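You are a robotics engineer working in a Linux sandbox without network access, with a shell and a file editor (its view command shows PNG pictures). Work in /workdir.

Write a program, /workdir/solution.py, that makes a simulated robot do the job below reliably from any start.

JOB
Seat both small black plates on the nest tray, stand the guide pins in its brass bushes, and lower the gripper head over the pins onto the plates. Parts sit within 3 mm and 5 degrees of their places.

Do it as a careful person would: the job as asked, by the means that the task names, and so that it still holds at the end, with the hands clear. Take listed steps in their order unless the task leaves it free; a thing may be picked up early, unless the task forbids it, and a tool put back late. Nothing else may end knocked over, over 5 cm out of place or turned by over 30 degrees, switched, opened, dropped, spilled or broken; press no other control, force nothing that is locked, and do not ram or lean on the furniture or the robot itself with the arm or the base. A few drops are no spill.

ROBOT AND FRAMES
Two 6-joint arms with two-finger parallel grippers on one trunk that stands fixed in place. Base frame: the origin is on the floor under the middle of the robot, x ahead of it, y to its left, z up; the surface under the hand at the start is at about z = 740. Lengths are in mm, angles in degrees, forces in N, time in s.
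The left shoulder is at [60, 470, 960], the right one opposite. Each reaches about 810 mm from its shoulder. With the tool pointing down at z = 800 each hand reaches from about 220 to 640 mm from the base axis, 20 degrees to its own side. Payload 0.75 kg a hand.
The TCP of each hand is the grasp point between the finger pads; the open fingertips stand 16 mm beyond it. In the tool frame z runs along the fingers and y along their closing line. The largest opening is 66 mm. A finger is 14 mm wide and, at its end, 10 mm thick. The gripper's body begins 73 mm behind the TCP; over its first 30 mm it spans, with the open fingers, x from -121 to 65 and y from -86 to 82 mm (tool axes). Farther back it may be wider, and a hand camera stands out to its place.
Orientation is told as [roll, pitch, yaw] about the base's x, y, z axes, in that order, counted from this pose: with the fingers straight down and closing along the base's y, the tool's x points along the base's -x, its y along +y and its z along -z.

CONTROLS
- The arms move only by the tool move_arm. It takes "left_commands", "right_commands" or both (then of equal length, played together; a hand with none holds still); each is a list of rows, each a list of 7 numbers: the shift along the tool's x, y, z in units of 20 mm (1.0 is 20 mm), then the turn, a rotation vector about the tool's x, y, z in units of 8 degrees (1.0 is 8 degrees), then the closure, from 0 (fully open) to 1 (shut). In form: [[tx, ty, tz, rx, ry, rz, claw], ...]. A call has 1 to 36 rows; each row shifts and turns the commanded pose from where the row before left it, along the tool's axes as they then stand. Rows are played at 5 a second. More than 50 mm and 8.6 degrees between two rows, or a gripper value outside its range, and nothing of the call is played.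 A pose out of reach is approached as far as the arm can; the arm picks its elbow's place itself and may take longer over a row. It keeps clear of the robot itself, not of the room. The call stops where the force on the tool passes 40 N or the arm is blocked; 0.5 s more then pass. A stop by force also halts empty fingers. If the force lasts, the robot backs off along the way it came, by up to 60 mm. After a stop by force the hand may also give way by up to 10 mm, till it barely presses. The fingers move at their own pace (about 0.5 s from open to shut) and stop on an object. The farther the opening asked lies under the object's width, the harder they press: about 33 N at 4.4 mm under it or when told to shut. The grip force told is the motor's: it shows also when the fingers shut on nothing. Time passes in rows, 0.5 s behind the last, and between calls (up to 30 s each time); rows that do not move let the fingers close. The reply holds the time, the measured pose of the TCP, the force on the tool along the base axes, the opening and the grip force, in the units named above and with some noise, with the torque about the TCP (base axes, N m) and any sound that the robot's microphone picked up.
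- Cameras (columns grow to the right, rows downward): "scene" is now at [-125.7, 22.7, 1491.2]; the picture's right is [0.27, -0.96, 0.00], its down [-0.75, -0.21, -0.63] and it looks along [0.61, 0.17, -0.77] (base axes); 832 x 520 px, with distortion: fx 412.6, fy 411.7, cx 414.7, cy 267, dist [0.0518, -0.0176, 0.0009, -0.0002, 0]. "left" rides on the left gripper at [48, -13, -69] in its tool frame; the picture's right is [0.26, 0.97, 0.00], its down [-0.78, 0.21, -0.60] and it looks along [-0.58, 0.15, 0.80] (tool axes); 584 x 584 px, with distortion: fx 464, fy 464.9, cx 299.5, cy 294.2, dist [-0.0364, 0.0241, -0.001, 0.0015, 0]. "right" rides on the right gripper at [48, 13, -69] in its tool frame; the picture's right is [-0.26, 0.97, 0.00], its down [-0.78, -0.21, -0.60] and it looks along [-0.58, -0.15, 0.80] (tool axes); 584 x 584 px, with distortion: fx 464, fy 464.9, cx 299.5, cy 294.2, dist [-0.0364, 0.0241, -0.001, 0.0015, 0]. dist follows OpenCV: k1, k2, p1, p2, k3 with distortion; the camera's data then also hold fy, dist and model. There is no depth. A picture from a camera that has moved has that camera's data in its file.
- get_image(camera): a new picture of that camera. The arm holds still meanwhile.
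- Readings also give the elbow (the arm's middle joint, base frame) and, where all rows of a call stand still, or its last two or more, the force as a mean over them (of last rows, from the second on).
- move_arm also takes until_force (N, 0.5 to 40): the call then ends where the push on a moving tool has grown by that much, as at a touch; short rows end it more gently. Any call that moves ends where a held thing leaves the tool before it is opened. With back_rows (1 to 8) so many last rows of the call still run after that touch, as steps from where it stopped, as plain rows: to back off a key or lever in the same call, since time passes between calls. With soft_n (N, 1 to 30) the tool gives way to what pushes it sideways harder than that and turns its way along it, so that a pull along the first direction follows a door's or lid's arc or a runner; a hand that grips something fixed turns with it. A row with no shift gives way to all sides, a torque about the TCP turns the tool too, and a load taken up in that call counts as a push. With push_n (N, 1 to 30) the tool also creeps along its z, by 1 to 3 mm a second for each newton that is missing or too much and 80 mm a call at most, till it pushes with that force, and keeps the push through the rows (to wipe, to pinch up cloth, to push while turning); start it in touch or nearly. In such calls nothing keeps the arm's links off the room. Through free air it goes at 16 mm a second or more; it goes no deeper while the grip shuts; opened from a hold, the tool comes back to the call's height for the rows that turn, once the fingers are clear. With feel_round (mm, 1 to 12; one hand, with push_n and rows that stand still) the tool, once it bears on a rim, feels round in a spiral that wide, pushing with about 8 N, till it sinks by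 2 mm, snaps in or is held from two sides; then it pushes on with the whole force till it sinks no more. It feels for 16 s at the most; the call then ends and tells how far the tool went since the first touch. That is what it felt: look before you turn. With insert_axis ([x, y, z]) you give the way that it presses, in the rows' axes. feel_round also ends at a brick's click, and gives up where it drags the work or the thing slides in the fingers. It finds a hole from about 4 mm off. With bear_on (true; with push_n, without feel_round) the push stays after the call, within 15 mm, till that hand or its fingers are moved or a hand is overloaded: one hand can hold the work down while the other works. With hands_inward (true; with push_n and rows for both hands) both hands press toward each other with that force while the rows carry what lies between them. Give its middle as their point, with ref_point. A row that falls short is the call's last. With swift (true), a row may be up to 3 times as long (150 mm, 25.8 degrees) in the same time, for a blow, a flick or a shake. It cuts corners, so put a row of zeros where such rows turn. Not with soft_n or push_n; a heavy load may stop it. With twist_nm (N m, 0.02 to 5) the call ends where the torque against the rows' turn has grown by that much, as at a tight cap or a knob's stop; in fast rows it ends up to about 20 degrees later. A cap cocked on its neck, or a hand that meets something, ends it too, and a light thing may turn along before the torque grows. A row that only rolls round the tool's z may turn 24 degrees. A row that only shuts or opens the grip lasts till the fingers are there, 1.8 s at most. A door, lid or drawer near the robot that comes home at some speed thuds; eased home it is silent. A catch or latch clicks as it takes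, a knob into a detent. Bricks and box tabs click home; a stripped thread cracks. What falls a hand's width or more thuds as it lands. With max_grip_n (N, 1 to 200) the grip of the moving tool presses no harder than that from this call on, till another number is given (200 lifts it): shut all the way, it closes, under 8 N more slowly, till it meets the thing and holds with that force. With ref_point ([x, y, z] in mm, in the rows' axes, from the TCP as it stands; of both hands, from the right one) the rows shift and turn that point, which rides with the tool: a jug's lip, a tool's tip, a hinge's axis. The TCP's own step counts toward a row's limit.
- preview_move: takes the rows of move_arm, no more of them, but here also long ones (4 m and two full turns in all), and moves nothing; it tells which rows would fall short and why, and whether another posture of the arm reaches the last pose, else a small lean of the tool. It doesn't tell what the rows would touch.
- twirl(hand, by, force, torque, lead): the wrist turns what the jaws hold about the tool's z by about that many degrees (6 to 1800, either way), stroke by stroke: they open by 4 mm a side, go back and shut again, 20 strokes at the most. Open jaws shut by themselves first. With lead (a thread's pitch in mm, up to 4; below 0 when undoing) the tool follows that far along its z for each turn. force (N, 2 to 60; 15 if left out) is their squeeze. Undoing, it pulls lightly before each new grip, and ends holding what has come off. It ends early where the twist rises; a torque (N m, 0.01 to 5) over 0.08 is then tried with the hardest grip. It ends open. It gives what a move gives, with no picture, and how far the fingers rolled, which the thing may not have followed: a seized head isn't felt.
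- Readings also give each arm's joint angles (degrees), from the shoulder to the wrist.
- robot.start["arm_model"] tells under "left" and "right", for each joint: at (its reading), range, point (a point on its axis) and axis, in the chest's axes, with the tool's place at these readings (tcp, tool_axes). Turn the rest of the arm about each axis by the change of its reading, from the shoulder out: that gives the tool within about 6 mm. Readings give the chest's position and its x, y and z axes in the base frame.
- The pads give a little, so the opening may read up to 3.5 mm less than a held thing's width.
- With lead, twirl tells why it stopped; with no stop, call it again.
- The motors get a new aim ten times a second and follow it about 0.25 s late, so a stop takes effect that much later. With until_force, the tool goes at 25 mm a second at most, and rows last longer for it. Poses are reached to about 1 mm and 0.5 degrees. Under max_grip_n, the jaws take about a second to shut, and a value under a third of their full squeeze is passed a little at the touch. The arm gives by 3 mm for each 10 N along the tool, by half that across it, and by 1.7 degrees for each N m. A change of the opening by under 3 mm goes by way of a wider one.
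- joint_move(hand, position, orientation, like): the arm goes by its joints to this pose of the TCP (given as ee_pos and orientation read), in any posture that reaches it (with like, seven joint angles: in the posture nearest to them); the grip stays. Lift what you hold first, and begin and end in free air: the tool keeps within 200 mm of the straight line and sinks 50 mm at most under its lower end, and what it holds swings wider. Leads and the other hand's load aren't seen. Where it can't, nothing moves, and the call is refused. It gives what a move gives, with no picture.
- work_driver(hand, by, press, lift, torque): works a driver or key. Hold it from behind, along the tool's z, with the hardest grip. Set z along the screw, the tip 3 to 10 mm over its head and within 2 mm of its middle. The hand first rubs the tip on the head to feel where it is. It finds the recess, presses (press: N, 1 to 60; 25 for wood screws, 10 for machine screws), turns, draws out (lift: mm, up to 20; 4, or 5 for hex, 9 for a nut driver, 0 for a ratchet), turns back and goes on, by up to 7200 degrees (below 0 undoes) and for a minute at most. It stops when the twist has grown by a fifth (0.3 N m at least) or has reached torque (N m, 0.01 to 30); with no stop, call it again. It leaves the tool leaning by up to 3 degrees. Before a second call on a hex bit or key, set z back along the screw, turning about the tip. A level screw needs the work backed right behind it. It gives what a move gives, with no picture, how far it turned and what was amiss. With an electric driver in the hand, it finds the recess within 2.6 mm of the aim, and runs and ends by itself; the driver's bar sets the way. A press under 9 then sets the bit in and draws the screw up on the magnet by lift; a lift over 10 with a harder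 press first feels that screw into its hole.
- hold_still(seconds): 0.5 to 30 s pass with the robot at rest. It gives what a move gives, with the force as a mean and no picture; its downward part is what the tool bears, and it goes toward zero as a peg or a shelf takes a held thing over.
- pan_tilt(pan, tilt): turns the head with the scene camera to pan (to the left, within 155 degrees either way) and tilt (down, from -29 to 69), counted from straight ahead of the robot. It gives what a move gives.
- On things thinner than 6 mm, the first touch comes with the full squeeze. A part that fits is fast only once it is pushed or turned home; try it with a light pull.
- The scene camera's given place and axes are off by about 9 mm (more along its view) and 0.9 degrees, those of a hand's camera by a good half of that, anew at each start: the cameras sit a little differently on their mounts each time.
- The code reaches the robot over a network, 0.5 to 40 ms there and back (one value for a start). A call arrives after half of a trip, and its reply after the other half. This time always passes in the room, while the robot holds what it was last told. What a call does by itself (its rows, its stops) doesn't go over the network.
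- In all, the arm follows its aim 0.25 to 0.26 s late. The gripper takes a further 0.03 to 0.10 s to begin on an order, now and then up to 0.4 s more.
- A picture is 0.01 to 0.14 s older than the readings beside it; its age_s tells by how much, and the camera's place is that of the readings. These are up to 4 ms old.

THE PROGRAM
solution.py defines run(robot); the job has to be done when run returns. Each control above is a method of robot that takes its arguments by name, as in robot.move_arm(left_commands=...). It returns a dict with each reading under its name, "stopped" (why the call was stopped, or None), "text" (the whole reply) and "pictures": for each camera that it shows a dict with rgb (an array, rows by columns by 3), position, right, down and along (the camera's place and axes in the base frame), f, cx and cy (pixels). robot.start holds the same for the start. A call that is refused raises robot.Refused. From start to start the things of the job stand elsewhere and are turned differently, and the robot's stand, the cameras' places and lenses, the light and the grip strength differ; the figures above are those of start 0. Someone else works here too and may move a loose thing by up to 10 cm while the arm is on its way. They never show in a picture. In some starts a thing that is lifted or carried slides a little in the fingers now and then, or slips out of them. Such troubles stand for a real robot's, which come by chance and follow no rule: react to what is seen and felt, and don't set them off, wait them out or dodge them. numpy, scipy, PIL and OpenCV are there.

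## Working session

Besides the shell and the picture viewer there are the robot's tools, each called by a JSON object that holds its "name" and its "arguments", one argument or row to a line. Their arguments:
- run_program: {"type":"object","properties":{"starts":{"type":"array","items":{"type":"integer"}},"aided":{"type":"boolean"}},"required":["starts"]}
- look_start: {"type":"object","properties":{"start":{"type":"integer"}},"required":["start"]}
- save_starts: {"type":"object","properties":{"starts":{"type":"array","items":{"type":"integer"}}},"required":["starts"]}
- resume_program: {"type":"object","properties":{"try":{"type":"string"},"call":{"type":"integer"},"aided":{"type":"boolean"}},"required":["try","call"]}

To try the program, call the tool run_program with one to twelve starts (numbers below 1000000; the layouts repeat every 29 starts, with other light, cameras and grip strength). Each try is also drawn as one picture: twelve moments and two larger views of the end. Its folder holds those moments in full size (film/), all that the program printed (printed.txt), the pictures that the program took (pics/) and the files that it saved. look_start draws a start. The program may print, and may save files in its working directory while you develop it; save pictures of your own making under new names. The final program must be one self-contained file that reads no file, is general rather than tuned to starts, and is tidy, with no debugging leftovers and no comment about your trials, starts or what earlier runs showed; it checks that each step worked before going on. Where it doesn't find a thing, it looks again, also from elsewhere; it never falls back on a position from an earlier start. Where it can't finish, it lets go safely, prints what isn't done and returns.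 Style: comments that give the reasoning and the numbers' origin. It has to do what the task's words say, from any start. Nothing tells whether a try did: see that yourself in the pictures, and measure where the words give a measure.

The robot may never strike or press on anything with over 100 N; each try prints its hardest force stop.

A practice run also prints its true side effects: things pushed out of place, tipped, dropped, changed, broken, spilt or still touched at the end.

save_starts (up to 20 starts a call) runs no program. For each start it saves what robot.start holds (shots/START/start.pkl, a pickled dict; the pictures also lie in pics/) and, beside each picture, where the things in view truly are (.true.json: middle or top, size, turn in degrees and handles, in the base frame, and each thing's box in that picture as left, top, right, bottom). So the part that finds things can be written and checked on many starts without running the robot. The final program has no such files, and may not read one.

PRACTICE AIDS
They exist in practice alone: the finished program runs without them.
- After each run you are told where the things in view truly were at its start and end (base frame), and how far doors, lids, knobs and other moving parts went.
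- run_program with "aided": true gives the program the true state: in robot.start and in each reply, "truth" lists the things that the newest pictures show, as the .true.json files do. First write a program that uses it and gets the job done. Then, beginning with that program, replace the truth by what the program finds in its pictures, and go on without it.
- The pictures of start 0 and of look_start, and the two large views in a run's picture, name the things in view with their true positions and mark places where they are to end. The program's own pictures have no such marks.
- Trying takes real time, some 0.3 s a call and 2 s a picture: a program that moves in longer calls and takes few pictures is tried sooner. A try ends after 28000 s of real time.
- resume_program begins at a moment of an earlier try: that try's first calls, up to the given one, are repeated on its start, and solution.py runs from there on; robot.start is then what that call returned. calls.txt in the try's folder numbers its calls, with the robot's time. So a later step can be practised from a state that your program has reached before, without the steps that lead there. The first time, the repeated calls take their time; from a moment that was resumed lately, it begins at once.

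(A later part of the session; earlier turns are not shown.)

```bash
cd /workdir && cat src/16_vision.py src/17_find.py
```

```text
# ---------------------------------------------------------------- pictures

class View:
    """A picture with the lens's distortion taken out, and the pose of its camera."""

    def __init__(self, shot, camera):
        self.focal, self.centre = np.array([shot["f"], shot["fy"]]), np.array([shot["cx"], shot["cy"]])
        K = np.array([[shot["f"], 0, shot["cx"]], [0, shot["fy"], shot["cy"]], [0, 0, 1]])
        self.size = np.array(shot["rgb"].shape[1::-1])
        maps = cv2.initUndistortRectifyMap(K, np.array(shot["dist"], float), None, K, self.size, cv2.CV_32FC1)
        self.rgb = cv2.remap(shot["rgb"], *maps, cv2.INTER_CUBIC, borderMode=cv2.BORDER_REPLICATE)
        self.smooth = cv2.GaussianBlur(self.rgb.astype("f4"), (0, 0), 0.7)
        self.camera = camera
        self.uncover()

    def at(self, camera):
        view = copy.copy(self)
        view.camera = camera
        return view

    def busy(self):
        """Where there is print, an edge or colour. What a plate mirrors is blurred and grey, and stays under half of this."""
        sharp = np.abs(cv2.Laplacian(cv2.GaussianBlur(self.smooth.mean(2), (0, 0), 0.7), cv2.CV_32F)) > 2
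        return sharp | (np.ptp(self.smooth, axis=2) > 0.25 * self.smooth.max(2) + 8)

    def uncover(self):
        self.clear = np.zeros(self.size[::-1], "u1")  # where the picture isn't covered by a hand
        self.clear[4:-4, 4:-4] = 1

    def cover(self, corners, margin=7):
        """Blank out a convex body, given by its corners in the camera's frame."""
        near = 4.0
        front, back = corners[corners[:, 2] >= near], corners[corners[:, 2] < near]
        cuts = [a + (b - a) * (a[2] - near) / (a[2] - b[2]) for a in front for b in back]
        if len(front):
            hull = cv2.convexHull(self.project(np.array([*front, *cuts]), np.eye(4)).round().astype("i4"))
            cv2.fillConvexPoly(self.clear, hull, 0)
            cv2.polylines(self.clear, [hull], True, 0, 2 * margin)

    def project(self, points, to_camera=None):
        p = carry(inverse(self.camera) if to_camera is None else to_camera, points)
        return p[..., :2] / np.maximum(p[..., 2:], 1) * self.focal + self.centre

    def rays(self, pixels):
        flat = (np.asarray(pixels, float) - self.centre) / self.focal
        return np.concatenate([flat, np.ones_like(flat[..., :1])], -1) @ self.camera[:3, :3].T

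    def shows(self, pixels):
        u, v = np.moveaxis(np.clip(pixels.round(), 0, self.size - 1).astype(int), -1, 0)
        return self.clear[v, u] > 0

    def colours(self, pixels):
        return cv2.remap(self.smooth, np.atleast_3d(pixels).astype("f4"), None, cv2.INTER_LINEAR)

    def seek(self, pixels, normals, is_line, reach):
        """The clearest edges (or dark lines) along each pixel's normal: how far off, and how clear (0 to 1)."""
        steps = np.arange(-reach - 2.5, reach + 2.6, 0.5)
        track = pixels[:, None] + normals[:, None] * steps[:, None]
        along = (normals[:, ::-1] * (-1, 1))[:, None]
        profile = sum(self.colours(track + k * along) for k in (-1, 0, 1)) / 3
        grey = profile.mean(2)
        contrast = np.linalg.norm(profile[:, 5:-3] - profile[:, 3:-5], axis=2)
        groove = np.minimum(grey[:, 8:], grey[:, :-8]) / 2 + (grey[:, 8:] + grey[:, :-8]) / 4 - grey[:, 4:-4]
        strength = np.where(is_line[:, None], groove, contrast)
        before, at, after = strength[:, :-2], strength[:, 1:-1], strength[:, 2:]
        peaks = np.where((at >= before) & (at > after) & (at > FAINTEST_EDGE), at, 0)
        offsets = steps[5:-5] + (before - after) / np.minimum(before - 2 * at + after, -1e-6) / 4
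        best = np.arange(len(pixels))[:, None], np.argsort(-peaks)[:, :4]
        return np.clip(offsets[best], -reach, reach), peaks[best] / (peaks[best] + 2 * FAINTEST_EDGE)

    def in_sight(self, points, to_camera, others, margin=0.0):
        """The pixels of a shape's points, and which of them no hand or other thing hides."""
        pixels = self.project(points, to_camera)
        seen = self.shows(pixels)
        for other in others if seen.any() else ():
            seen &= ~other.hides(self.camera[:3, 3], carry(self.camera @ to_camera, points), margin)
        return pixels, seen

    def marred(self, shape, to_camera, others):
        """For each of a shape's blank points in sight, whether it is busy in the picture."""
        pixels, seen = self.in_sight(shape.facing(inverse(to_camera)[:3, 3]).blank, to_camera, others, 3.0)
        return self.busy[tuple(pixels[seen].round().astype(int).T[::-1])]

    def match(self, shape, to_camera, reach, others=()):
        """A shape's edge points in sight, their pixels and normals, and the edges seen near each."""
        eye = inverse(to_camera)[:3, 3]
        points, tangents, is_line = shape.facing(eye).edges(eye)
        pixels, seen = self.in_sight(points, to_camera, others)
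        points, pixels = points[seen], pixels[seen]
        normals = unit(self.project(points + 0.1 * tangents[seen], to_camera) - pixels)[:, ::-1] * (1, -1)
        edges = self.seek(pixels, normals, is_line[seen], reach) if seen.any() else np.zeros((2, 0, 4))
        return points, pixels, normals, *edges


FAINTEST_EDGE = 4.0  # grey levels over a pixel; the cameras' grain stays under this once smoothed


def fit(shape, views, placed, spread, reaches, others=()):
    """Pull a shape's edges onto those in the views. Returns the best numbers x and their covariance.

    placed(x) gives the shape's pose in each camera, and x is expected to be zero within spread.
    Edges are sought within each of the reaches (pixels) in turn. A bevel or a shadow puts a
    second edge beside the right one, so each round climbs from many starts and keeps the best.
    """
    x, prior = np.zeros(len(spread)), np.diag(1 / np.array(spread, float) ** 2)
    starts = np.random.default_rng(0).normal(size=(24, len(x))) * np.linspace(0, 1.5, 24)[:, None] ** 0.5
    for reach in reaches:
        poses, parts = [placed(x + 1e-3 * e) for e in np.eye(len(x))], []
        for i, (view, T) in enumerate(zip(views, placed(x))):
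            points, pixels, normals, offsets, clear = view.match(shape, T, reach, others)
            moved = np.array([view.project(points, p[i]) for p in poses]) - pixels
            parts.append([a[clear[:, 0] > 0] for a in ((moved * normals).sum(2).T / 1e-3, offsets, clear)])
        J, offsets, clear = (np.vstack(part).astype("f4") for part in zip(*parts))
        width, worth = max(reach / 5, 0.6), 0.2  # neighbouring points err alike: five are worth one
        scatter = np.linalg.inv(J.T @ J * len(x) / (len(J) + 1) / (0.4 * reach) ** 2 + prior)
        steps = starts @ np.linalg.cholesky(scatter).T
        climb = np.linalg.inv(0.7 * worth * J.T @ J / width ** 2 + prior)
        for _ in range(12):
            misses = (offsets.T[:, None] - steps.astype("f4") @ J.T) / np.float32(width)
            likely = clear.T[:, None] * np.exp(-0.5 * np.minimum(misses ** 2, 40))
            total = likely.sum(0) + np.float32(0.15)  # a point may also have no edge of its own
            merit = worth * np.log(total).sum(1) - 0.5 * (x + steps) ** 2 @ prior.diagonal()
            steps = steps + (worth / width * ((likely * misses).sum(0) / total) @ J - (x + steps) @ prior) @ climb
        x = x + steps[merit.argmax()]
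    weight = 1 - 0.15 / total[merit.argmax()]
    return x, np.linalg.inv(J.T @ (J * weight[:, None]) + prior)


def agreement(thing, views, others=()):
    """The share of a thing's edge points in sight that lie on an edge in the views, and their number.

    Blank points that are busy count against it: a nest or a case has much the outline of a plate,
    but a fifth of its face or more is busy.
    """
    hits, marred = [], []
    for view in views:
        to_camera = inverse(view.camera) @ thing.pose
        offsets, clear = view.match(thing.shape, to_camera, 2.0, others)[3:]
        hits += list(((np.abs(offsets) < 1) & (clear > 0)).any(1))
        marred += list(view.marred(thing.shape, to_camera, others))
    return sum(hits) / (len(hits) + 5) - 1.5 * sum(marred) / (len(marred) + 100), len(hits)


def refine(thing, views, reaches=(10, 5, 2.5), spread=(8, 8, 8, 8, 8, 8), others=()):
    """The thing at the pose near its own that fits the views best.

    Of several views each may be aimed a little off, as the joint readings are rounded.
    """
    pivot, slack = shift(thing.middle), [0.15, 0.15] * len(views) if len(views) > 1 else []

    def moved(x):
        return pivot @ nudge(x) @ inverse(pivot) @ thing.pose

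    def cameras(x):
        return [view.camera @ turn(*x[6 + 2 * i:8 + 2 * i], 0) if slack else view.camera for i, view in enumerate(views)]

    x, _ = fit(thing.shape, views, lambda x: [inverse(camera) @ moved(x) for camera in cameras(x)],
               [*spread, *slack], reaches, others)
    found = Thing(thing.shape, moved(x))
    found.score, found.support = agreement(found, [view.at(camera) for view, camera in zip(views, cameras(x))], others)
    return found


class EdgeMap:
    """A grid over the bench: how well the views agree on a level edge, by direction, height and place.

    An edge in a picture may lie at any height along its line of sight, but only at its true
    height does it fall into the same cell from all sides.
    """
    CELL = np.array([3.0, 3.0, 4.0])
    DIRECTIONS = 16

    def __init__(self, views, low, high):
        self.low = np.array(low, float)
        self.count = np.ceil((high - self.low) / self.CELL).astype(int) + 1
        nx, ny, nz = self.count
        centres = self.low + self.CELL * np.moveaxis(np.mgrid[:nx:2, :ny:2, :nz], 0, -1)
        total, seen = np.zeros((self.DIRECTIONS, nx, ny, nz), "f4"), np.full((nx, ny, nz), 0.8, "f4")
        for view in views:
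            total += self.edges(view)
            seen += view.shows(view.project(centres)).repeat(2, 0).repeat(2, 1)[:nx, :ny]
        # Print and clutter have edges in all directions; taking off the mean keeps them from fitting anything.
        total = (total - total.mean(0)) / seen
        self.grid = np.ascontiguousarray(np.moveaxis(100 * total, 3, 1)).astype("i2")

    def edges(self, view):
        dx, dy = (cv2.Sobel(view.smooth, cv2.CV_32F, *order) for order in ((1, 0), (0, 1)))
        thin = cv2.Canny(dx.astype("i2"), dy.astype("i2"), 4 * FAINTEST_EDGE, 8 * FAINTEST_EDGE, L2gradient=True)
        v, u = np.nonzero(thin * view.clear)
        colour = (dx[v, u] ** 2 + dy[v, u] ** 2).argmax(1)
        pixels, tangents = np.c_[u, v], unit(np.c_[-dy[v, u, colour], dx[v, u, colour]])
        rays = view.rays(pixels)
        direction = self.direction(np.cross(np.cross(rays, view.rays(pixels + tangents)), UP))
        eye, heights = view.camera[:3, 3], self.low[2] + self.CELL[2] * np.arange(self.count[2])
        length = (heights[:, None] - eye[2]) / np.minimum(rays[:, 2], -1e-3)
        cells = np.round((eye + length[..., None] * rays - self.low) / self.CELL).astype(int)
        inside = ((cells >= 0) & (cells < self.count)).all(2) & (length > 0)
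        hits = np.zeros((self.DIRECTIONS, *self.count), "u1")
        hits[(np.broadcast_to(direction, inside.shape)[inside], *cells[inside].T)] = 100
        flat = hits.reshape(-1, *self.count[1:])
        hits = np.maximum(flat, cv2.dilate(flat, np.ones((3, 3))) // 10 * 7).reshape(hits.shape)
        hits = np.maximum(hits, np.maximum(np.roll(hits, 1, 0), np.roll(hits, -1, 0)) // 10 * 7)
        return hits * np.float32(0.01)

    def direction(self, tangents):
        half_turns = np.arctan2(tangents[:, 1], tangents[:, 0]) / np.pi
        return np.round(half_turns * self.DIRECTIONS).astype(int) % self.DIRECTIONS

    def erase(self, thing):
        """Take out the edges of a thing that is known."""
        for solid in thing.shape.solids:
            cells = np.round((carry(thing.pose, solid.corners) - self.low) / self.CELL).astype("i4")
            inside = cv2.fillConvexPoly(np.zeros(self.count[:2], "u1"), cv2.convexHull(cells[:, 1::-1].copy()), 1)
            self.grid[:, max(cells[:, 2].min() - 3, 0):cells[:, 2].max() + 1, cv2.dilate(inside, None) > 0] = 0

    def search(self, shape, rests, count, yaws=(0, 360), apart=12.0):
        """The likeliest poses of a shape, best first. rests are its poses but for x, y and yaw.

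        Its edges count in four groups, one for each side, and all have to fit: else any long
        line, such as a mat's border, would pass for half a thing.
        """
        size = np.linalg.norm(shape.corners - shape.middle, axis=1).max()
        pad, (nx, ny, nz) = int(size / self.CELL[0]) + 2, self.count
        grid = np.pad(self.grid, ((0, 0), (0, 0), (pad, pad), (pad, pad)))
        best, which, tried = np.zeros((nx, ny), "f4"), np.zeros((nx, ny), int), []
        for rest in rests:
            rest = shift(-carry(rest, shape.middle) * (1, 1, 0)) @ rest
            points, tangents, _ = shape.edges(carry(inverse(rest), (0, 0, 3000)))
            points, tangents = carry(rest, points), tangents @ rest[:3, :3].T
            sides = np.where(np.abs(tangents[:, 0]) > 0.7, points[:, 1] > 0, 2 + (points[:, 0] > 0))
            groups = [np.flatnonzero((sides == side) & (np.abs(tangents[:, 2]) < 0.5)) for side in range(4)]
            groups = [group[::len(group) // 22 + 1] for group in groups if len(group)]
            for yaw in np.arange(*yaws, np.degrees(1.6 * self.CELL[0] / size)):
                T, product = turn(0, 0, yaw), np.ones((nx, ny), "f4")
                cells = np.round((carry(T, points) - UP * self.low[2]) / self.CELL).astype(int) + (pad, pad, 0)
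                directions = self.direction(tangents @ T[:3, :3].T)
                for group in groups:
                    total = np.zeros((nx, ny), "i2")
                    for (x, y, z), d in zip(cells[group].tolist(), directions[group].tolist()):
                        if 0 <= z < nz:
                            total += grid[d, z, x:x + nx, y:y + ny]
                    product *= np.maximum(total * np.float32(0.01 / len(group)), 0) + 0.03
                product **= 1 / len(groups)
                which[product > best] = len(tried)
                np.maximum(best, product, out=best)
                tried.append(T @ rest)
        found = []
        for _ in range(count):
            x, y = map(int, np.unravel_index(best.argmax(), best.shape))
            place = shift(*(self.low + self.CELL * (x, y, 0))[:2])
            found.append(Thing(shape, place @ tried[which[x, y]], best[x, y]))
            cv2.circle(best, (y, x), int(apart / self.CELL[0]), 0, -1)
        return found


# ---------------------------------------------------------------- finding things

def resting(shape, height, about_x=0.0, about_y=0.0):
    """A shape's pose with its middle at a height over the bench, and tilted."""
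    return shift(0, 0, TABLE + height) @ turn(about_x, about_y, 0) @ shift(-shape.middle)


# How each thing may lie. A plate may be propped on a rib or a case by its end or by its side.
RESTS = {
    HEAD: [resting(HEAD, 45.4), resting(HEAD, 49, 0, 5), resting(HEAD, 53), resting(HEAD, 20, 90)],
    PLATE: [resting(PLATE, z) for z in (4, 20)] + [resting(PLATE, 12, 0, 11), resting(PLATE, 16, 0, 17),
                                                   resting(PLATE, 13, 21), resting(PLATE, 8, 8)],
    PIN: [resting(PIN, 6, 0, 90)],
    **{shape: [shift(0, 0, TABLE)] for shape in (BLOCK, CASE, REST, STAND)}}
# And after a fall: anyhow on the tray or on other things.
ODD_RESTS = {
    HEAD: [resting(HEAD, z, *tilt) for z in (24, 32, 40, 50, 58) for tilt in ((90, 0), (70, 0), (110, 0), (90, 10), (90, -10))]
    + [resting(HEAD, z, *tilt) for z in (52, 60, 68, 76, 82) for tilt in ((0, 0), (0, 12), (20, 0))],
    PLATE: [resting(PLATE, z, *tilt) for z in range(12, 45, 4) for tilt in ((0, 0), (0, 10), (0, 22), (15, 0), (35, 0))],
    PIN: [resting(PIN, z, 0, 90 + tilt) for z in range(10, 45, 4) for tilt in (0, 10, 20, 30)]}


def grounded(thing):
    """The thing, raised if its fit has sunk it into the bench."""
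    thing.pose = shift(0, 0, max(TABLE - thing.corners[:, 2].min(), 0)) @ thing.pose
    return thing


def either_way_up(thing, views, reaches, spread, others):
    """Like refine. A plate has one outline from both sides, so if it fits poorly it is tried the other way up.

    Taken for the wrong way up, a plate's top scores about 0.25 less, but its underside hardly less at all.
    In doubt it stays as it was thought to be.
    """
    fits = [refine(thing, views, reaches, spread, others)]
    if thing.shape is PLATE and fits[0].score < 0.86:
        fits.append(refine(Thing(PLATE, thing.pose @ FLIP), views, reaches, spread, others))
    return max(fits, key=lambda found: found.score + 0.1 * (found.pose[2, 2] < 0) + 0.03 * (found is fits[0]))


def showing(thing, views, most=5):
    """The views that show a thing best: much of it, and from near."""
    shares = [view.shows(view.project(thing.corners)).mean() for view in views]
    worth = [share / np.linalg.norm(view.camera[:3, 3] - thing.middle) for share, view in zip(shares, views)]
    return [views[i] for i in np.argsort(worth)[::-1] if shares[i] > 0.4][:most]


def find(shape, rests, edges, views, others, doubted, least):
    """The thing of this shape that fits the views best, or None if none scores at least so much.

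    In the edge map's best guesses, real things have 0.75 to 0.98 of their edges borne out,
    and mistaken ones seldom over 0.6. Where a mistake was made before, it takes more.
    """
    spread = (6, 6, 4, 8, 8, 6) if shape in (HEAD, PLATE, PIN) else (6, 6, 1, 0.3, 0.3, 6)
    best = Thing(shape, np.eye(4), least)
    for guess in edges.search(shape, rests, 12):
        near = showing(guess, views)
        if best.score < 0.85 and near:
            found = either_way_up(guess, near, (8, 4, 2), spread, others)
            sunk = min(other.shape.distance(carry(inverse(other.pose), found.cloud)) for other in others) < -5
            sights = unit(found.middle - [view.camera[:3, 3] for view in near])  # along these it can't be told from another
            known = any(other.shape is shape and np.linalg.norm(np.cross(sights, other.middle - found.middle), axis=1).max() < 8
                        for other in others + (doubted if found.score < 0.8 else []))
            if found.score > best.score and found.support > 80 and not sunk and not known:
                best = found
    return best if best.score > least else None
```

```bash
cd /workdir && cat src/18_hand.py src/19_linkage.py src/20_arm.py src/30_room.py
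```

```text
# ---------------------------------------------------------------- the hand, in the tool frame

OPENING = 66.0
FINGERTIP = 16.0
PAD = 7.5  # half a pad's width, from touching the bench with the hand leaning either way
THICKNESS = 10.0  # of a finger's end, from the task


def finger_section(z, width, side):
    """A finger's corners at one z. It is a wedge, measured in the hand cameras' pictures."""
    back = FINGERTIP - max(z, -40.0)
    return [(x, side * (width / 2 + y), z) for x in (-1.4 - 0.36 * back, 8.4 + 0.22 * back)
            for y in (0.0, 1.9 + 0.45 * back)]


def fingers(width):
    """The two fingers, with the edges that stand out against the bench in the hand's own pictures."""
    solids, edges = [], []
    for side in (1, -1):
        solids.append(Solid([c for z in (FINGERTIP, -40, -73) for c in finger_section(z, width, side)]))
        y, z = width / 2 - 0.15, FINGERTIP - 0.4
        edges += [segment((8.4, side * y, z), (-1.4, side * y, z), 10),
                  segment((-1.4, side * y, z), (-12.2, side * (y + 3), z - 30), 25),
                  segment((8.4, side * (y + 1.9), z), (12.2, side * (y + 10.9), z - 20), 20)]
    return Shape("fingers", solids, edges), Shape("fingers' edges", [Solid(np.eye(4)[:, :3])], edges)


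@functools.lru_cache
def finger_points(width):
    """Points all over both fingers, on their pads, and on the lobes at their roots."""
    sections = np.array([finger_section(z, width, side) for side in (1, -1) for z in (16, 13, 10, *range(6, -73, -6))])
    lobes = [lattice((34, side * width / 2, -62), (34, side * (width / 2 + 26), -38), 13) for side in (1, -1)]
    pads = [lattice((-PAD, side * width / 2, 4), (PAD, side * (width / 2 + THICKNESS), FINGERTIP), 5) for side in (1, -1)]
    return np.vstack([(sections + np.roll(sections, k, 1)).reshape(-1, 3) / 2 for k in range(3)] + lobes + pads)


# Within the spans that the task gives: the rail, the bracket on one side of it, the camera
# on the other, and the wrist behind them.
HAND_BOXES = [((-26, -86, -112), (26, 86, -73)), ((-121, -32, -150), (-26, 32, -95)),
              ((26, -28, -92), (67, 28, -58)), ((-40, -40, -235), (40, 40, -112))]
HAND_POINTS = np.vstack([lattice(low, high, 18) for low, high in HAND_BOXES])


def camera_mount(side):
    """The hand camera, as given in the task."""
    s = 1 if side == "left" else -1
    axes = [[0.256 * s, -0.7758, -0.5768], [0.9667, 0.2055 * s, 0.1527 * s], [0.0, -0.5966, 0.8025]]
    return pose(Rotation.from_matrix(axes).as_matrix(), (48, -13 * s, -69))


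# ---------------------------------------------------------------- an arm's kinematics
# Lengths and joint ranges are those of robot.start["arm_model"].

SHOULDER = {"left": np.array([60.0, 470.0, 960.0]), "right": np.array([60.0, -470.0, 960.0])}
UPPER_ARM, FOREARM, HAND = np.array([60.0, 0.0, 300.0]), 300.0, 199.7
# The ranges less a margin. The elbow is straight at 11 degrees and the wrist at 0: near these
# a small step of the tool takes a large one of the joints.
JOINT_MIN = np.array([-170, -100, 26, -120, 14, -170])
JOINT_MAX = np.array([170, 68, 168, 120, 122, 170])
# The mass (kg) that the upper arm, the forearm and the hand each carry at their end, for an arm of this build.
CARRIED = np.array([2.08, 1.21, 0.41])
# The shoulder holds any load, but raises only so much moment (kg m): briskly, surely if slowly, and at best.
EASY_MOMENT, SURE_MOMENT, MOST_MOMENT = 1.05, 1.12, 1.2


class Linkage:
    """An arm and its camera as they truly are: as given, but for errors that differ at each start."""
    # The usual size of these errors: the shoulder's pose, the joints' zeros, the camera's mount.
    ERRORS = np.array([6, 2.5, 1.5, 0.25, 0.45, 0.01, 0.7, 0.5, 0.5, 2.5, 2.5, 2.5, 3, 3, 7, 0.4, 0.4, 0.4])

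    def __init__(self, side):
        self.side = side
        # The arms mirror each other, so the joints that turn about a link count the other way on the left.
        self.sense = np.array([-1, 1, 1, -1, 1, -1]) if side == "left" else np.ones(6)
        self.given_mount = camera_mount(side)
        self.tune(np.zeros(18))

    def tune(self, errors):
        self.errors = errors
        self.base = shift(SHOULDER[self.side]) @ nudge(errors[:6])
        self.offsets = errors[6:12]
        self.mount = self.given_mount @ nudge(errors[12:])

    def links(self, q):
        """Elbow, wrist and tool pose at the true joint angles q."""
        a = np.radians(q) * self.sense
        R = self.base[:3, :3] @ about_z(a[0]) @ about_y(a[1])
        elbow = self.base[:3, 3] + R @ UPPER_ARM
        R = R @ about_y(a[2])
        wrist = elbow + FOREARM * R[:, 2]
        R = R @ about_z(a[3]) @ about_y(a[4]) @ about_z(a[5])
        return elbow, wrist, pose(R, wrist + HAND * R[:, 2])

    def forward(self, q):
        return self.links(q)[2]

    def moment(self, q, load):
        """What the arm and its load (a thing in the tool frame, or None) weigh on the shoulder."""
        elbow, wrist, tool = self.links(q)
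        links = np.diff([self.base[:3, 3], elbow, wrist, tool[:3, 3]], axis=0)
        lever = CARRIED @ links + (WEIGHTS[load.shape] * (carry(tool, load.middle) - self.base[:3, 3]) if load else 0)
        return lever[:2] @ unit((links[0] + links[1])[:2]) / 1000

    def eye(self, reading):
        """The camera's pose at these joint readings."""
        return self.forward(reading + self.offsets) @ self.mount

    def solve(self, T, slack=0.0):
        """True joint angles, elbow up, for a tool pose; None where it is out of comfortable reach."""
        x, y, z = ((T[:3, 3] - HAND * T[:3, 2] - self.base[:3, 3]) @ self.base[:3, :3]).tolist()
        d, upper, kink = math.hypot(x, y, z), math.hypot(*UPPER_ARM), math.atan2(UPPER_ARM[0], UPPER_ARM[2])
        if not 50 < d < upper + FOREARM:
            return None
        waist = math.atan2(y, x)
        shoulder = math.acos(z / d) - math.acos((upper ** 2 + d ** 2 - FOREARM ** 2) / (2 * upper * d)) - kink
        elbow = math.pi + kink - math.acos((upper ** 2 + FOREARM ** 2 - d ** 2) / (2 * upper * FOREARM))
        M = (self.base[:3, :3] @ about_z(waist) @ about_y(shoulder + elbow)).T @ T[:3, :3]
        wrist = math.atan2(M[1, 2], M[0, 2]), math.acos(min(max(M[2, 2], -1), 1)), math.atan2(M[2, 1], -M[2, 0])
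        q = np.degrees([waist, shoulder, elbow, *wrist]) * self.sense
        inside = (q - self.offsets >= JOINT_MIN - slack) & (q - self.offsets <= JOINT_MAX + slack)
        return q if inside.all() else None


# ---------------------------------------------------------------- moving an arm

# How far the arm's weight drags the shoulder and elbow below their aim.
SAG = np.array([0.0, 0.6, 0.35, 0.0, 0.0, 0.0])
# What a miss counts: sideways in full, height and tilt little, as things are set down by feel,
# and a degree of yaw what it makes at the head's bushes.
MISS_WEIGHTS = np.array([1.0, 1.0, 0.3, 0.6, 0.6, 1.5])
TOUCH = 10.0  # N: over what friction mostly puts into the force reading during a short move


class Arm(Linkage):
    """One arm, moved in true poses."""

    def __init__(self, robot, side):
        super().__init__(side)
        self.robot, self.given = robot, Linkage(side)
        self.wound = np.zeros(6)  # how far each joint's aim is ahead of it, within the dead band
        self.claw = 0.0
        self.load = None  # what the hand holds, with its pose in the tool frame
        self.holding = 0.0  # the opening when it was gripped
        self.take(robot.start)

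    def take(self, reply):
        self.reply = reply
        # The third of the seven joints is fixed. The angles are less noisy than the pose reading.
        self.reading = np.delete(np.array(reply[self.side + "_joint angles"], float), 2)
        self.width = reply[self.side + "_gripper_width"]
        self.force = np.array(reply[self.side + "_force"], float)
        return reply

    @property
    def q(self):
        return self.reading + self.offsets

    @property
    def tool(self):
        return self.forward(self.q)

    @property
    def cloud(self):
        """Points on the hand and its load."""
        return np.vstack([HAND_POINTS, finger_points(self.width)] + ([self.load.cloud] if self.load else []))

    def lost(self):
        """Whether the fingers have shut on the place of what they held."""
        return self.load is not None and self.width < min(self.holding - 4, 6)

    def dead_band(self, q):
        """Half the play that friction gives each joint, from stepping the arm to and fro.

        The shoulder's grows with the load on it, and so with the hand's distance.
        """
        distance = np.linalg.norm((self.forward(q)[:3, 3] - SHOULDER[self.side])[:2])
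        return np.array([0.12, 0.22 + 0.00105 * distance, 0.42, 0.1, 0.1, 0.1])

    def rest(self):
        """Wait till the joints stand still."""
        for _ in range(8):
            before = self.reading
            self.take(self.robot.hold_still(seconds=0.5))
            if np.abs(self.reading - before).max() < 0.15:
                return

    def send(self, rows, **options):
        return self.take(self.robot.move_arm(**{self.side + "_commands": rows}, **options))

    def play(self, path, rest=1, **options):
        """Run through true joint angles. Each joint is aimed a dead band ahead, so that it follows.

        Rows count from the commanded pose, which is never told, so they are built as steps from
        where the arm is read to be. Returns False if the move was stopped.
        """
        begin = last = self.q
        aim, rows = self.given.forward(self.reading + self.wound - SAG), []
        for q in path:
            band, shoulder = self.dead_band(q), (last + self.wound)[1]
            self.wound = np.clip(self.wound + 15 * (q - last), -band, band)
            goal = self.given.forward(q - self.offsets + self.wound - SAG)
            step = numbers(inverse(aim) @ goal)
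            rise = (shoulder - (q + self.wound)[1]) / 0.4 if self.moment(last, self.load) > EASY_MOMENT else 0
            parts = int(max(np.linalg.norm(step[:3]) / 48, np.linalg.norm(step[3:]) / 8.4, rise)) + 1
            for i in range(parts):
                row = numbers(inverse(nudge(step * i / parts)) @ nudge(step * (i + 1) / parts))
                rows.append([*map(float, row / [20, 20, 20, 8, 8, 8]), self.claw])
            last, aim = q, goal
        rows += [[0.0] * 6 + [self.claw]] * rest
        for first in range(0, len(rows), 36):
            if self.send(rows[first:first + 36], **options)["stopped"]:
                self.wound = np.zeros(6)
                return False
        if np.abs(last - begin).max() < 3:
            self.wound = np.clip(self.wound + last - self.q, -band, band)
        return True

    def line(self, goal, step=25.0, **options):
        """Go straight to a pose, step mm a row."""
        here = self.tool
        spin = numbers(goal @ inverse(here))[3:]
        way = goal[:3, 3] - here[:3, 3]
        count = int(max(np.linalg.norm(way) / step, np.linalg.norm(spin) / 6)) + 1
        path = [self.solve(shift(here[:3, 3] + way * t) @ turn(spin * t) @ pose(here[:3, :3]), slack=8)
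                for t in np.arange(1, count + 1) / count]
        if any(q is None for q in path):
            raise Mishap("a straight move leaves the %s arm's reach" % self.side)
        return self.play(path, **options)

    def lift(self, height):
        """Go straight up to a height. Where the shoulder is overloaded the elbow does it, and the hand tilts a little."""
        for _ in range(3):
            here, path = self.tool, [self.q]
            across = unit(np.cross(UP, here[:3, 3] - SHOULDER[self.side]))
            for z in np.linspace(here[2, 3], height, int(abs(height - here[2, 3]) / 8) + 2)[1:]:
                tilts = (self.solve(shift(*here[:2, 3], z) @ turn(across * tilt) @ pose(here[:3, :3]), slack=8)
                         for tilt in np.arange(0, 20, 0.25))
                path += itertools.islice((q for q in tilts if q is not None and self.manages(path[-1], q)), 1)
            if height - here[2, 3] < 5 or len(path) == 1 or not self.play(path[1:]):
                return

    def withdraw(self, distance):
        """Back away along the fingers; where the reach ends, straight up."""
        here = self.tool
        way = (self.solve(here @ shift(0, 0, -back), slack=8) for back in np.arange(distance, 0, -10)[::-1])
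        self.play(list(itertools.takewhile(lambda q: q is not None, way)) or [self.q])
        self.lift(here[2, 3] - distance * here[2, 2] - 5)

    def manages(self, begin, end, moment=SURE_MOMENT):
        """Whether the shoulder is strong enough for this small step."""
        return end[1] > begin[1] - 0.02 or self.moment(end, self.load) < moment

    def miss(self, q, goal, point):
        T = self.forward(q)
        return MISS_WEIGHTS * np.r_[carry(T, point) - carry(goal, point), numbers(T @ inverse(goal))[3:]]

    def correct(self, goal, point, **options):
        """One step toward a pose near by, for a point of the tool's frame.

        The big joints stick, so they are left alone when nearly right, and the wrist makes up for them.
        """
        q, want = self.q, self.solve(goal, slack=8)
        if want is None:
            raise Mishap("a place lies beyond the %s arm's reach" % self.side)
        q = np.where(np.abs(want - q) > (0.12, 0.17, 0.22, 0, 0, 0), want, q)
        q[3:] = least_squares(lambda wrist: self.miss(np.r_[q[:3], wrist], goal, point), q[3:], max_nfev=4).x
        return self.play([q], **options)

    def settle(self, goal, point=(0, 0, 0), tolerance=0.8, tries=8):
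        """Take out what friction left over."""
        for _ in range(tries):
            if np.linalg.norm(self.miss(self.q, goal, point)) < tolerance or not self.correct(goal, point):
                return

    def sink(self, goal, point=(0, 0, 0)):
        """Go down to a pose, or till something is in the way. Returns whether it has got there, or nearly.

        Friction too can stop the hand, so it tries harder as long as that brings it on.
        """
        for force in (TOUCH, 1.5 * TOUCH, 2 * TOUCH):
            before = carry(self.tool, point)[2]
            self.line(goal, step=4, until_force=force)
            height = carry(self.tool, point)[2]
            note('  sink', self.miss(self.q, goal, point) / MISS_WEIGHTS, self.force)  # DEV
            if height < carry(goal, point)[2] + 3.5:
                return True
            if self.lost() or force > TOUCH and height > before - 1:
                break
        return False

    def feel(self, radius):
        """Press the load down lightly and feel round for its hole."""
        self.send([[0.0] * 6 + [self.claw]] * 3, push_n=5, feel_round=radius, insert_axis=(-self.tool[2, :3]).tolist())
        self.wound = np.zeros(6)

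    def open(self, width, **options):
        self.claw = float(np.clip(1 - width / OPENING, 0, 1))
        self.send([[0.0] * 6 + [self.claw]] * 3, **options)

    def swing(self, q, step=40.0):
        """Go to the joint angles q, all joints together, starting and ending gently."""
        begin = self.q
        poses = [self.forward(begin + (q - begin) * t) for t in np.linspace(0, 1, 9)]
        length, turned = np.sum([gap(a, b) for a, b in zip(poses, poses[1:])], axis=0)
        count = int(max(length / step, turned / 7)) + 2
        pace = np.minimum(np.minimum(np.arange(count) + 1, count - np.arange(count)), 2.0)
        return self.play([begin + (q - begin) * t for t in np.cumsum(pace) / pace.sum()], rest=2)


# ---------------------------------------------------------------- keeping clear of things

FAR = 2000.0
# What stands round the work area, as boxes (x from, x to, y from, y to, height) from the tray's middle,
# measured in the pictures: the wall, a sign on the right, the valves, their base and their leads.
BOXES = [(540, FAR, -FAR, FAR, 900), (328, FAR, -FAR, -440, 320), (144, 290, 224, FAR, 53), (130, 300, 206, FAR, 13),
         (-FAR, 130, 188, FAR, 18)]
SIGN = [(x, y, z) for x, z in ((328, 0), (528, 330), (FAR, 330), (FAR, 0)) for y in (143, FAR)]  # it leans back
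PLATFORM = (200.0, 95.0)  # the robot's own deck: its front edge, and its height over the bench


def furniture(tray):
    """The fixed things, as the corners of convex bodies."""
    bodies = [lattice((x0, y0, 0), (x1, y1, height), 3 * FAR) for x0, x1, y0, y1, height in BOXES] + [np.array(SIGN)]
    return ([body + (*tray.pose[:2, 3], TABLE) for body in bodies]
            + [lattice((-FAR, -FAR, TABLE), (PLATFORM[0], FAR, TABLE + PLATFORM[1]), 3 * FAR)]
            + [cylinder(250, 0, 60).corners + shoulder for shoulder in SHOULDER.values()])


class Relief:
    """The height of what stands on the bench, on a grid. A hand is free while it stays above it."""
    CELL, LOW, HIGH = 2.0, np.array([0.0, -800.0]), np.array([1000.0, 800.0])

    def __init__(self, things, bodies=()):
        self.height = np.full(self.cells(self.HIGH)[::-1], TABLE, "f4")
        self.grown = {}
        for corners in [carry(thing.pose, solid.corners) for thing in things for solid in thing.shape.solids] + list(bodies):
            self.add(corners)

    def cells(self, points):
        return np.round((points[..., :2] - self.LOW) / self.CELL).astype("i4")

    def add(self, corners):
        """Raise the grid to the top of a convex body."""
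        inside = cv2.fillConvexPoly(np.zeros(self.height.shape, "u1"), cv2.convexHull(self.cells(corners)), 1)
        rows, columns = np.nonzero(inside)
        planes = Solid(corners).planes
        planes = planes[planes[:, 2] > 0.5]
        places = np.c_[columns, rows] * self.CELL + self.LOW
        top = ((-planes[:, 3] - places @ planes[:, :2].T) / planes[:, 2]).min(1, initial=corners[:, 2].max())
        self.height[rows, columns] = np.maximum(self.height[rows, columns], top)

    def under(self, points, margin):
        """The greatest height within margin of each point."""
        if margin not in self.grown:
            size = 2 * round(margin / self.CELL) + 1
            self.grown[margin] = cv2.dilate(self.height, cv2.getStructuringElement(cv2.MORPH_ELLIPSE, (size, size)))
        cells = np.clip(self.cells(points), 0, np.array(self.height.shape[::-1]) - 1)
        return self.grown[margin][cells[..., 1], cells[..., 0]]

    def clearance(self, points, margin, floor=0.0):
        """How far the points stay above all that is within margin, and above a floor over the bench."""
        return float((points[..., 2] - np.maximum(self.under(points, margin), TABLE + floor)).min())


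def arm_points(arm, q, cloud):
    """The hand's cloud at these joint angles, and points along the underside of the forearm."""
    elbow, wrist, tool = arm.links(q)
    return np.vstack([carry(tool, cloud), np.linspace(wrist, elbow, 8)[:-2] - 40 * UP])


def levelled(thing):
    """A thing's pose, turned about its middle onto its nearest side and set on the bench."""
    axis = max([*thing.pose[:3, :3].T, *-thing.pose[:3, :3].T], key=lambda axis: axis[2])
    T = shift(thing.middle) @ turn(unit(np.cross(axis, UP)) * angle(axis, UP)) @ shift(-thing.middle) @ thing.pose
    return shift(0, 0, TABLE - carry(T, thing.shape.corners)[:, 2].min()) @ T


class Ways:
    """Free ways for an arm, with what it holds, from where it is."""

    def __init__(self, arm, relief, moment=SURE_MOMENT):
        self.arm, self.relief, self.moment, self.cloud = arm, relief, moment, arm.cloud
        if arm.load and arm.load.shape is PIN:  # it may have slid down unseen
            self.cloud = np.vstack([self.cloud, arm.load.cloud - PIN_SLIDE * arm.tool[2, :3]])

    def room(self, q, margin, floor=0.0):
        return self.relief.clearance(arm_points(self.arm, q, self.cloud), margin, floor)

    def free(self, a, b, margin, least, floor=0.0):
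        path = np.linspace(a, b, int(np.abs(b - a) @ (1, 1, 1, 0.4, 0.4, 0.25)) + 2)
        return (all(self.arm.manages(*step, self.moment) for step in zip(path, path[1:]))
                and all(self.room(q, margin, floor) >= least for q in path))

    def raised(self, q, floor, outward):
        """Postures over q that are well clear. Raising the shoulder, and folding the elbow if need be, lifts any hand."""
        least = min(self.room(q, 6) - 2, 6)
        options = [q + (0, -lift, fold * lift, 0, -fold * lift / 2, 0) for lift in (0, 3, 6, 10, 15, 22, 30, 40)
                   for fold in ((0, 1) if lift else (0,))]
        return [o for o in options if o[2] < JOINT_MAX[2] and self.room(o, 16, floor) >= 16
                and self.free(*(q, o)[::1 if outward else -1], 6, least)]

    def unburdened(self):
        """Ways to where the shoulder can rise: up by the elbow, then the hand tucked in by the wrist and the elbow."""
        arm, least = self.arm, min(self.room(self.arm.q, 6) - 2, 6)
        ways = itertools.product(range(0, 36, 5), range(0, 80, 8), range(0, 25, 6))
        for up, tuck, fold in sorted(ways, key=lambda way: np.dot(way, (2, 1, 2))):
            high = arm.q + (0, 0, -up, 0, up, 0)
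            tucked = high + (0, 0, fold, 0, tuck, 0)
            if (high[2] > 16 and tucked[4] < JOINT_MAX[4] + 6 and arm.moment(tucked, arm.load) < self.moment - 0.01
                    and self.free(arm.q, high, 6, least) and self.free(high, tucked, 6, least)
                    and (not tuck or self.room(tucked, 16) > 25)):
                yield [high, tucked]

    def route(self, end, floor):
        """Joint angles to pass on the way to end, or None.

        The first and last stretch may be as tight as the ends are; the rest stays above floor.
        """
        landings = self.raised(end, floor, False)
        for first in itertools.islice(self.unburdened(), 6):
            ways = itertools.product(self.raised(first[-1], floor, True), landings)
            for a, b in sorted(ways, key=lambda way: np.abs(way[0] - first[-1]).sum() + np.abs(way[1] - end).sum()):
                if self.free(a, b, 16, 16, floor):
                    way = [self.arm.q, *first, a, b, end]
                    return [q for before, q in zip(way, way[1:]) if (q != before).any()] or [end]
        return None

    def skims(self, T):
        """Whether the load can lie on the bench at this tool pose, clear of other things and in reach."""
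        points = carry(T, self.cloud)
        points[:, 2] = np.maximum(points[:, 2] - 8, TABLE)
        return self.relief.clearance(points, 10) > -0.5 and self.arm.solve(T, slack=4) is not None

    def haul(self):
        """The best way to draw the load in along the bench, or None if none eases the shoulder.

        It is the joint angles to swing aside to, and the tool's poses from there down and inward.
        """
        arm, least, best = self.arm, np.inf, None
        for swing in range(-24, 25, 3):
            aside = arm.q + (swing, 0, 0, 0, 0, 0)
            begin = levelled(Thing(arm.load.shape, arm.forward(aside) @ arm.load.pose)) @ inverse(arm.load.pose)
            if not self.skims(begin) or swing and not self.free(arm.q, aside, 8, 6):
                continue
            for bearing in range(-60, 61, 15):
                inward = about_z(np.radians(bearing)) @ unit((SHOULDER[arm.side] - begin[:3, 3]) * (1, 1, 0))
                for distance in range(10, 200, 10):
                    end = shift(inward * distance) @ begin
                    if not self.skims(end):
                        break
                    moments = [arm.moment(arm.solve(T, slack=4), arm.load) for T in (begin, end)]
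                    cost = max(moments[1], EASY_MOMENT - 0.03) + distance / 4000 + abs(swing) / 1000
                    if moments[1] < moments[0] - 0.04 and cost < least:
                        least, best = cost, (aside, begin, end)
        return best
```

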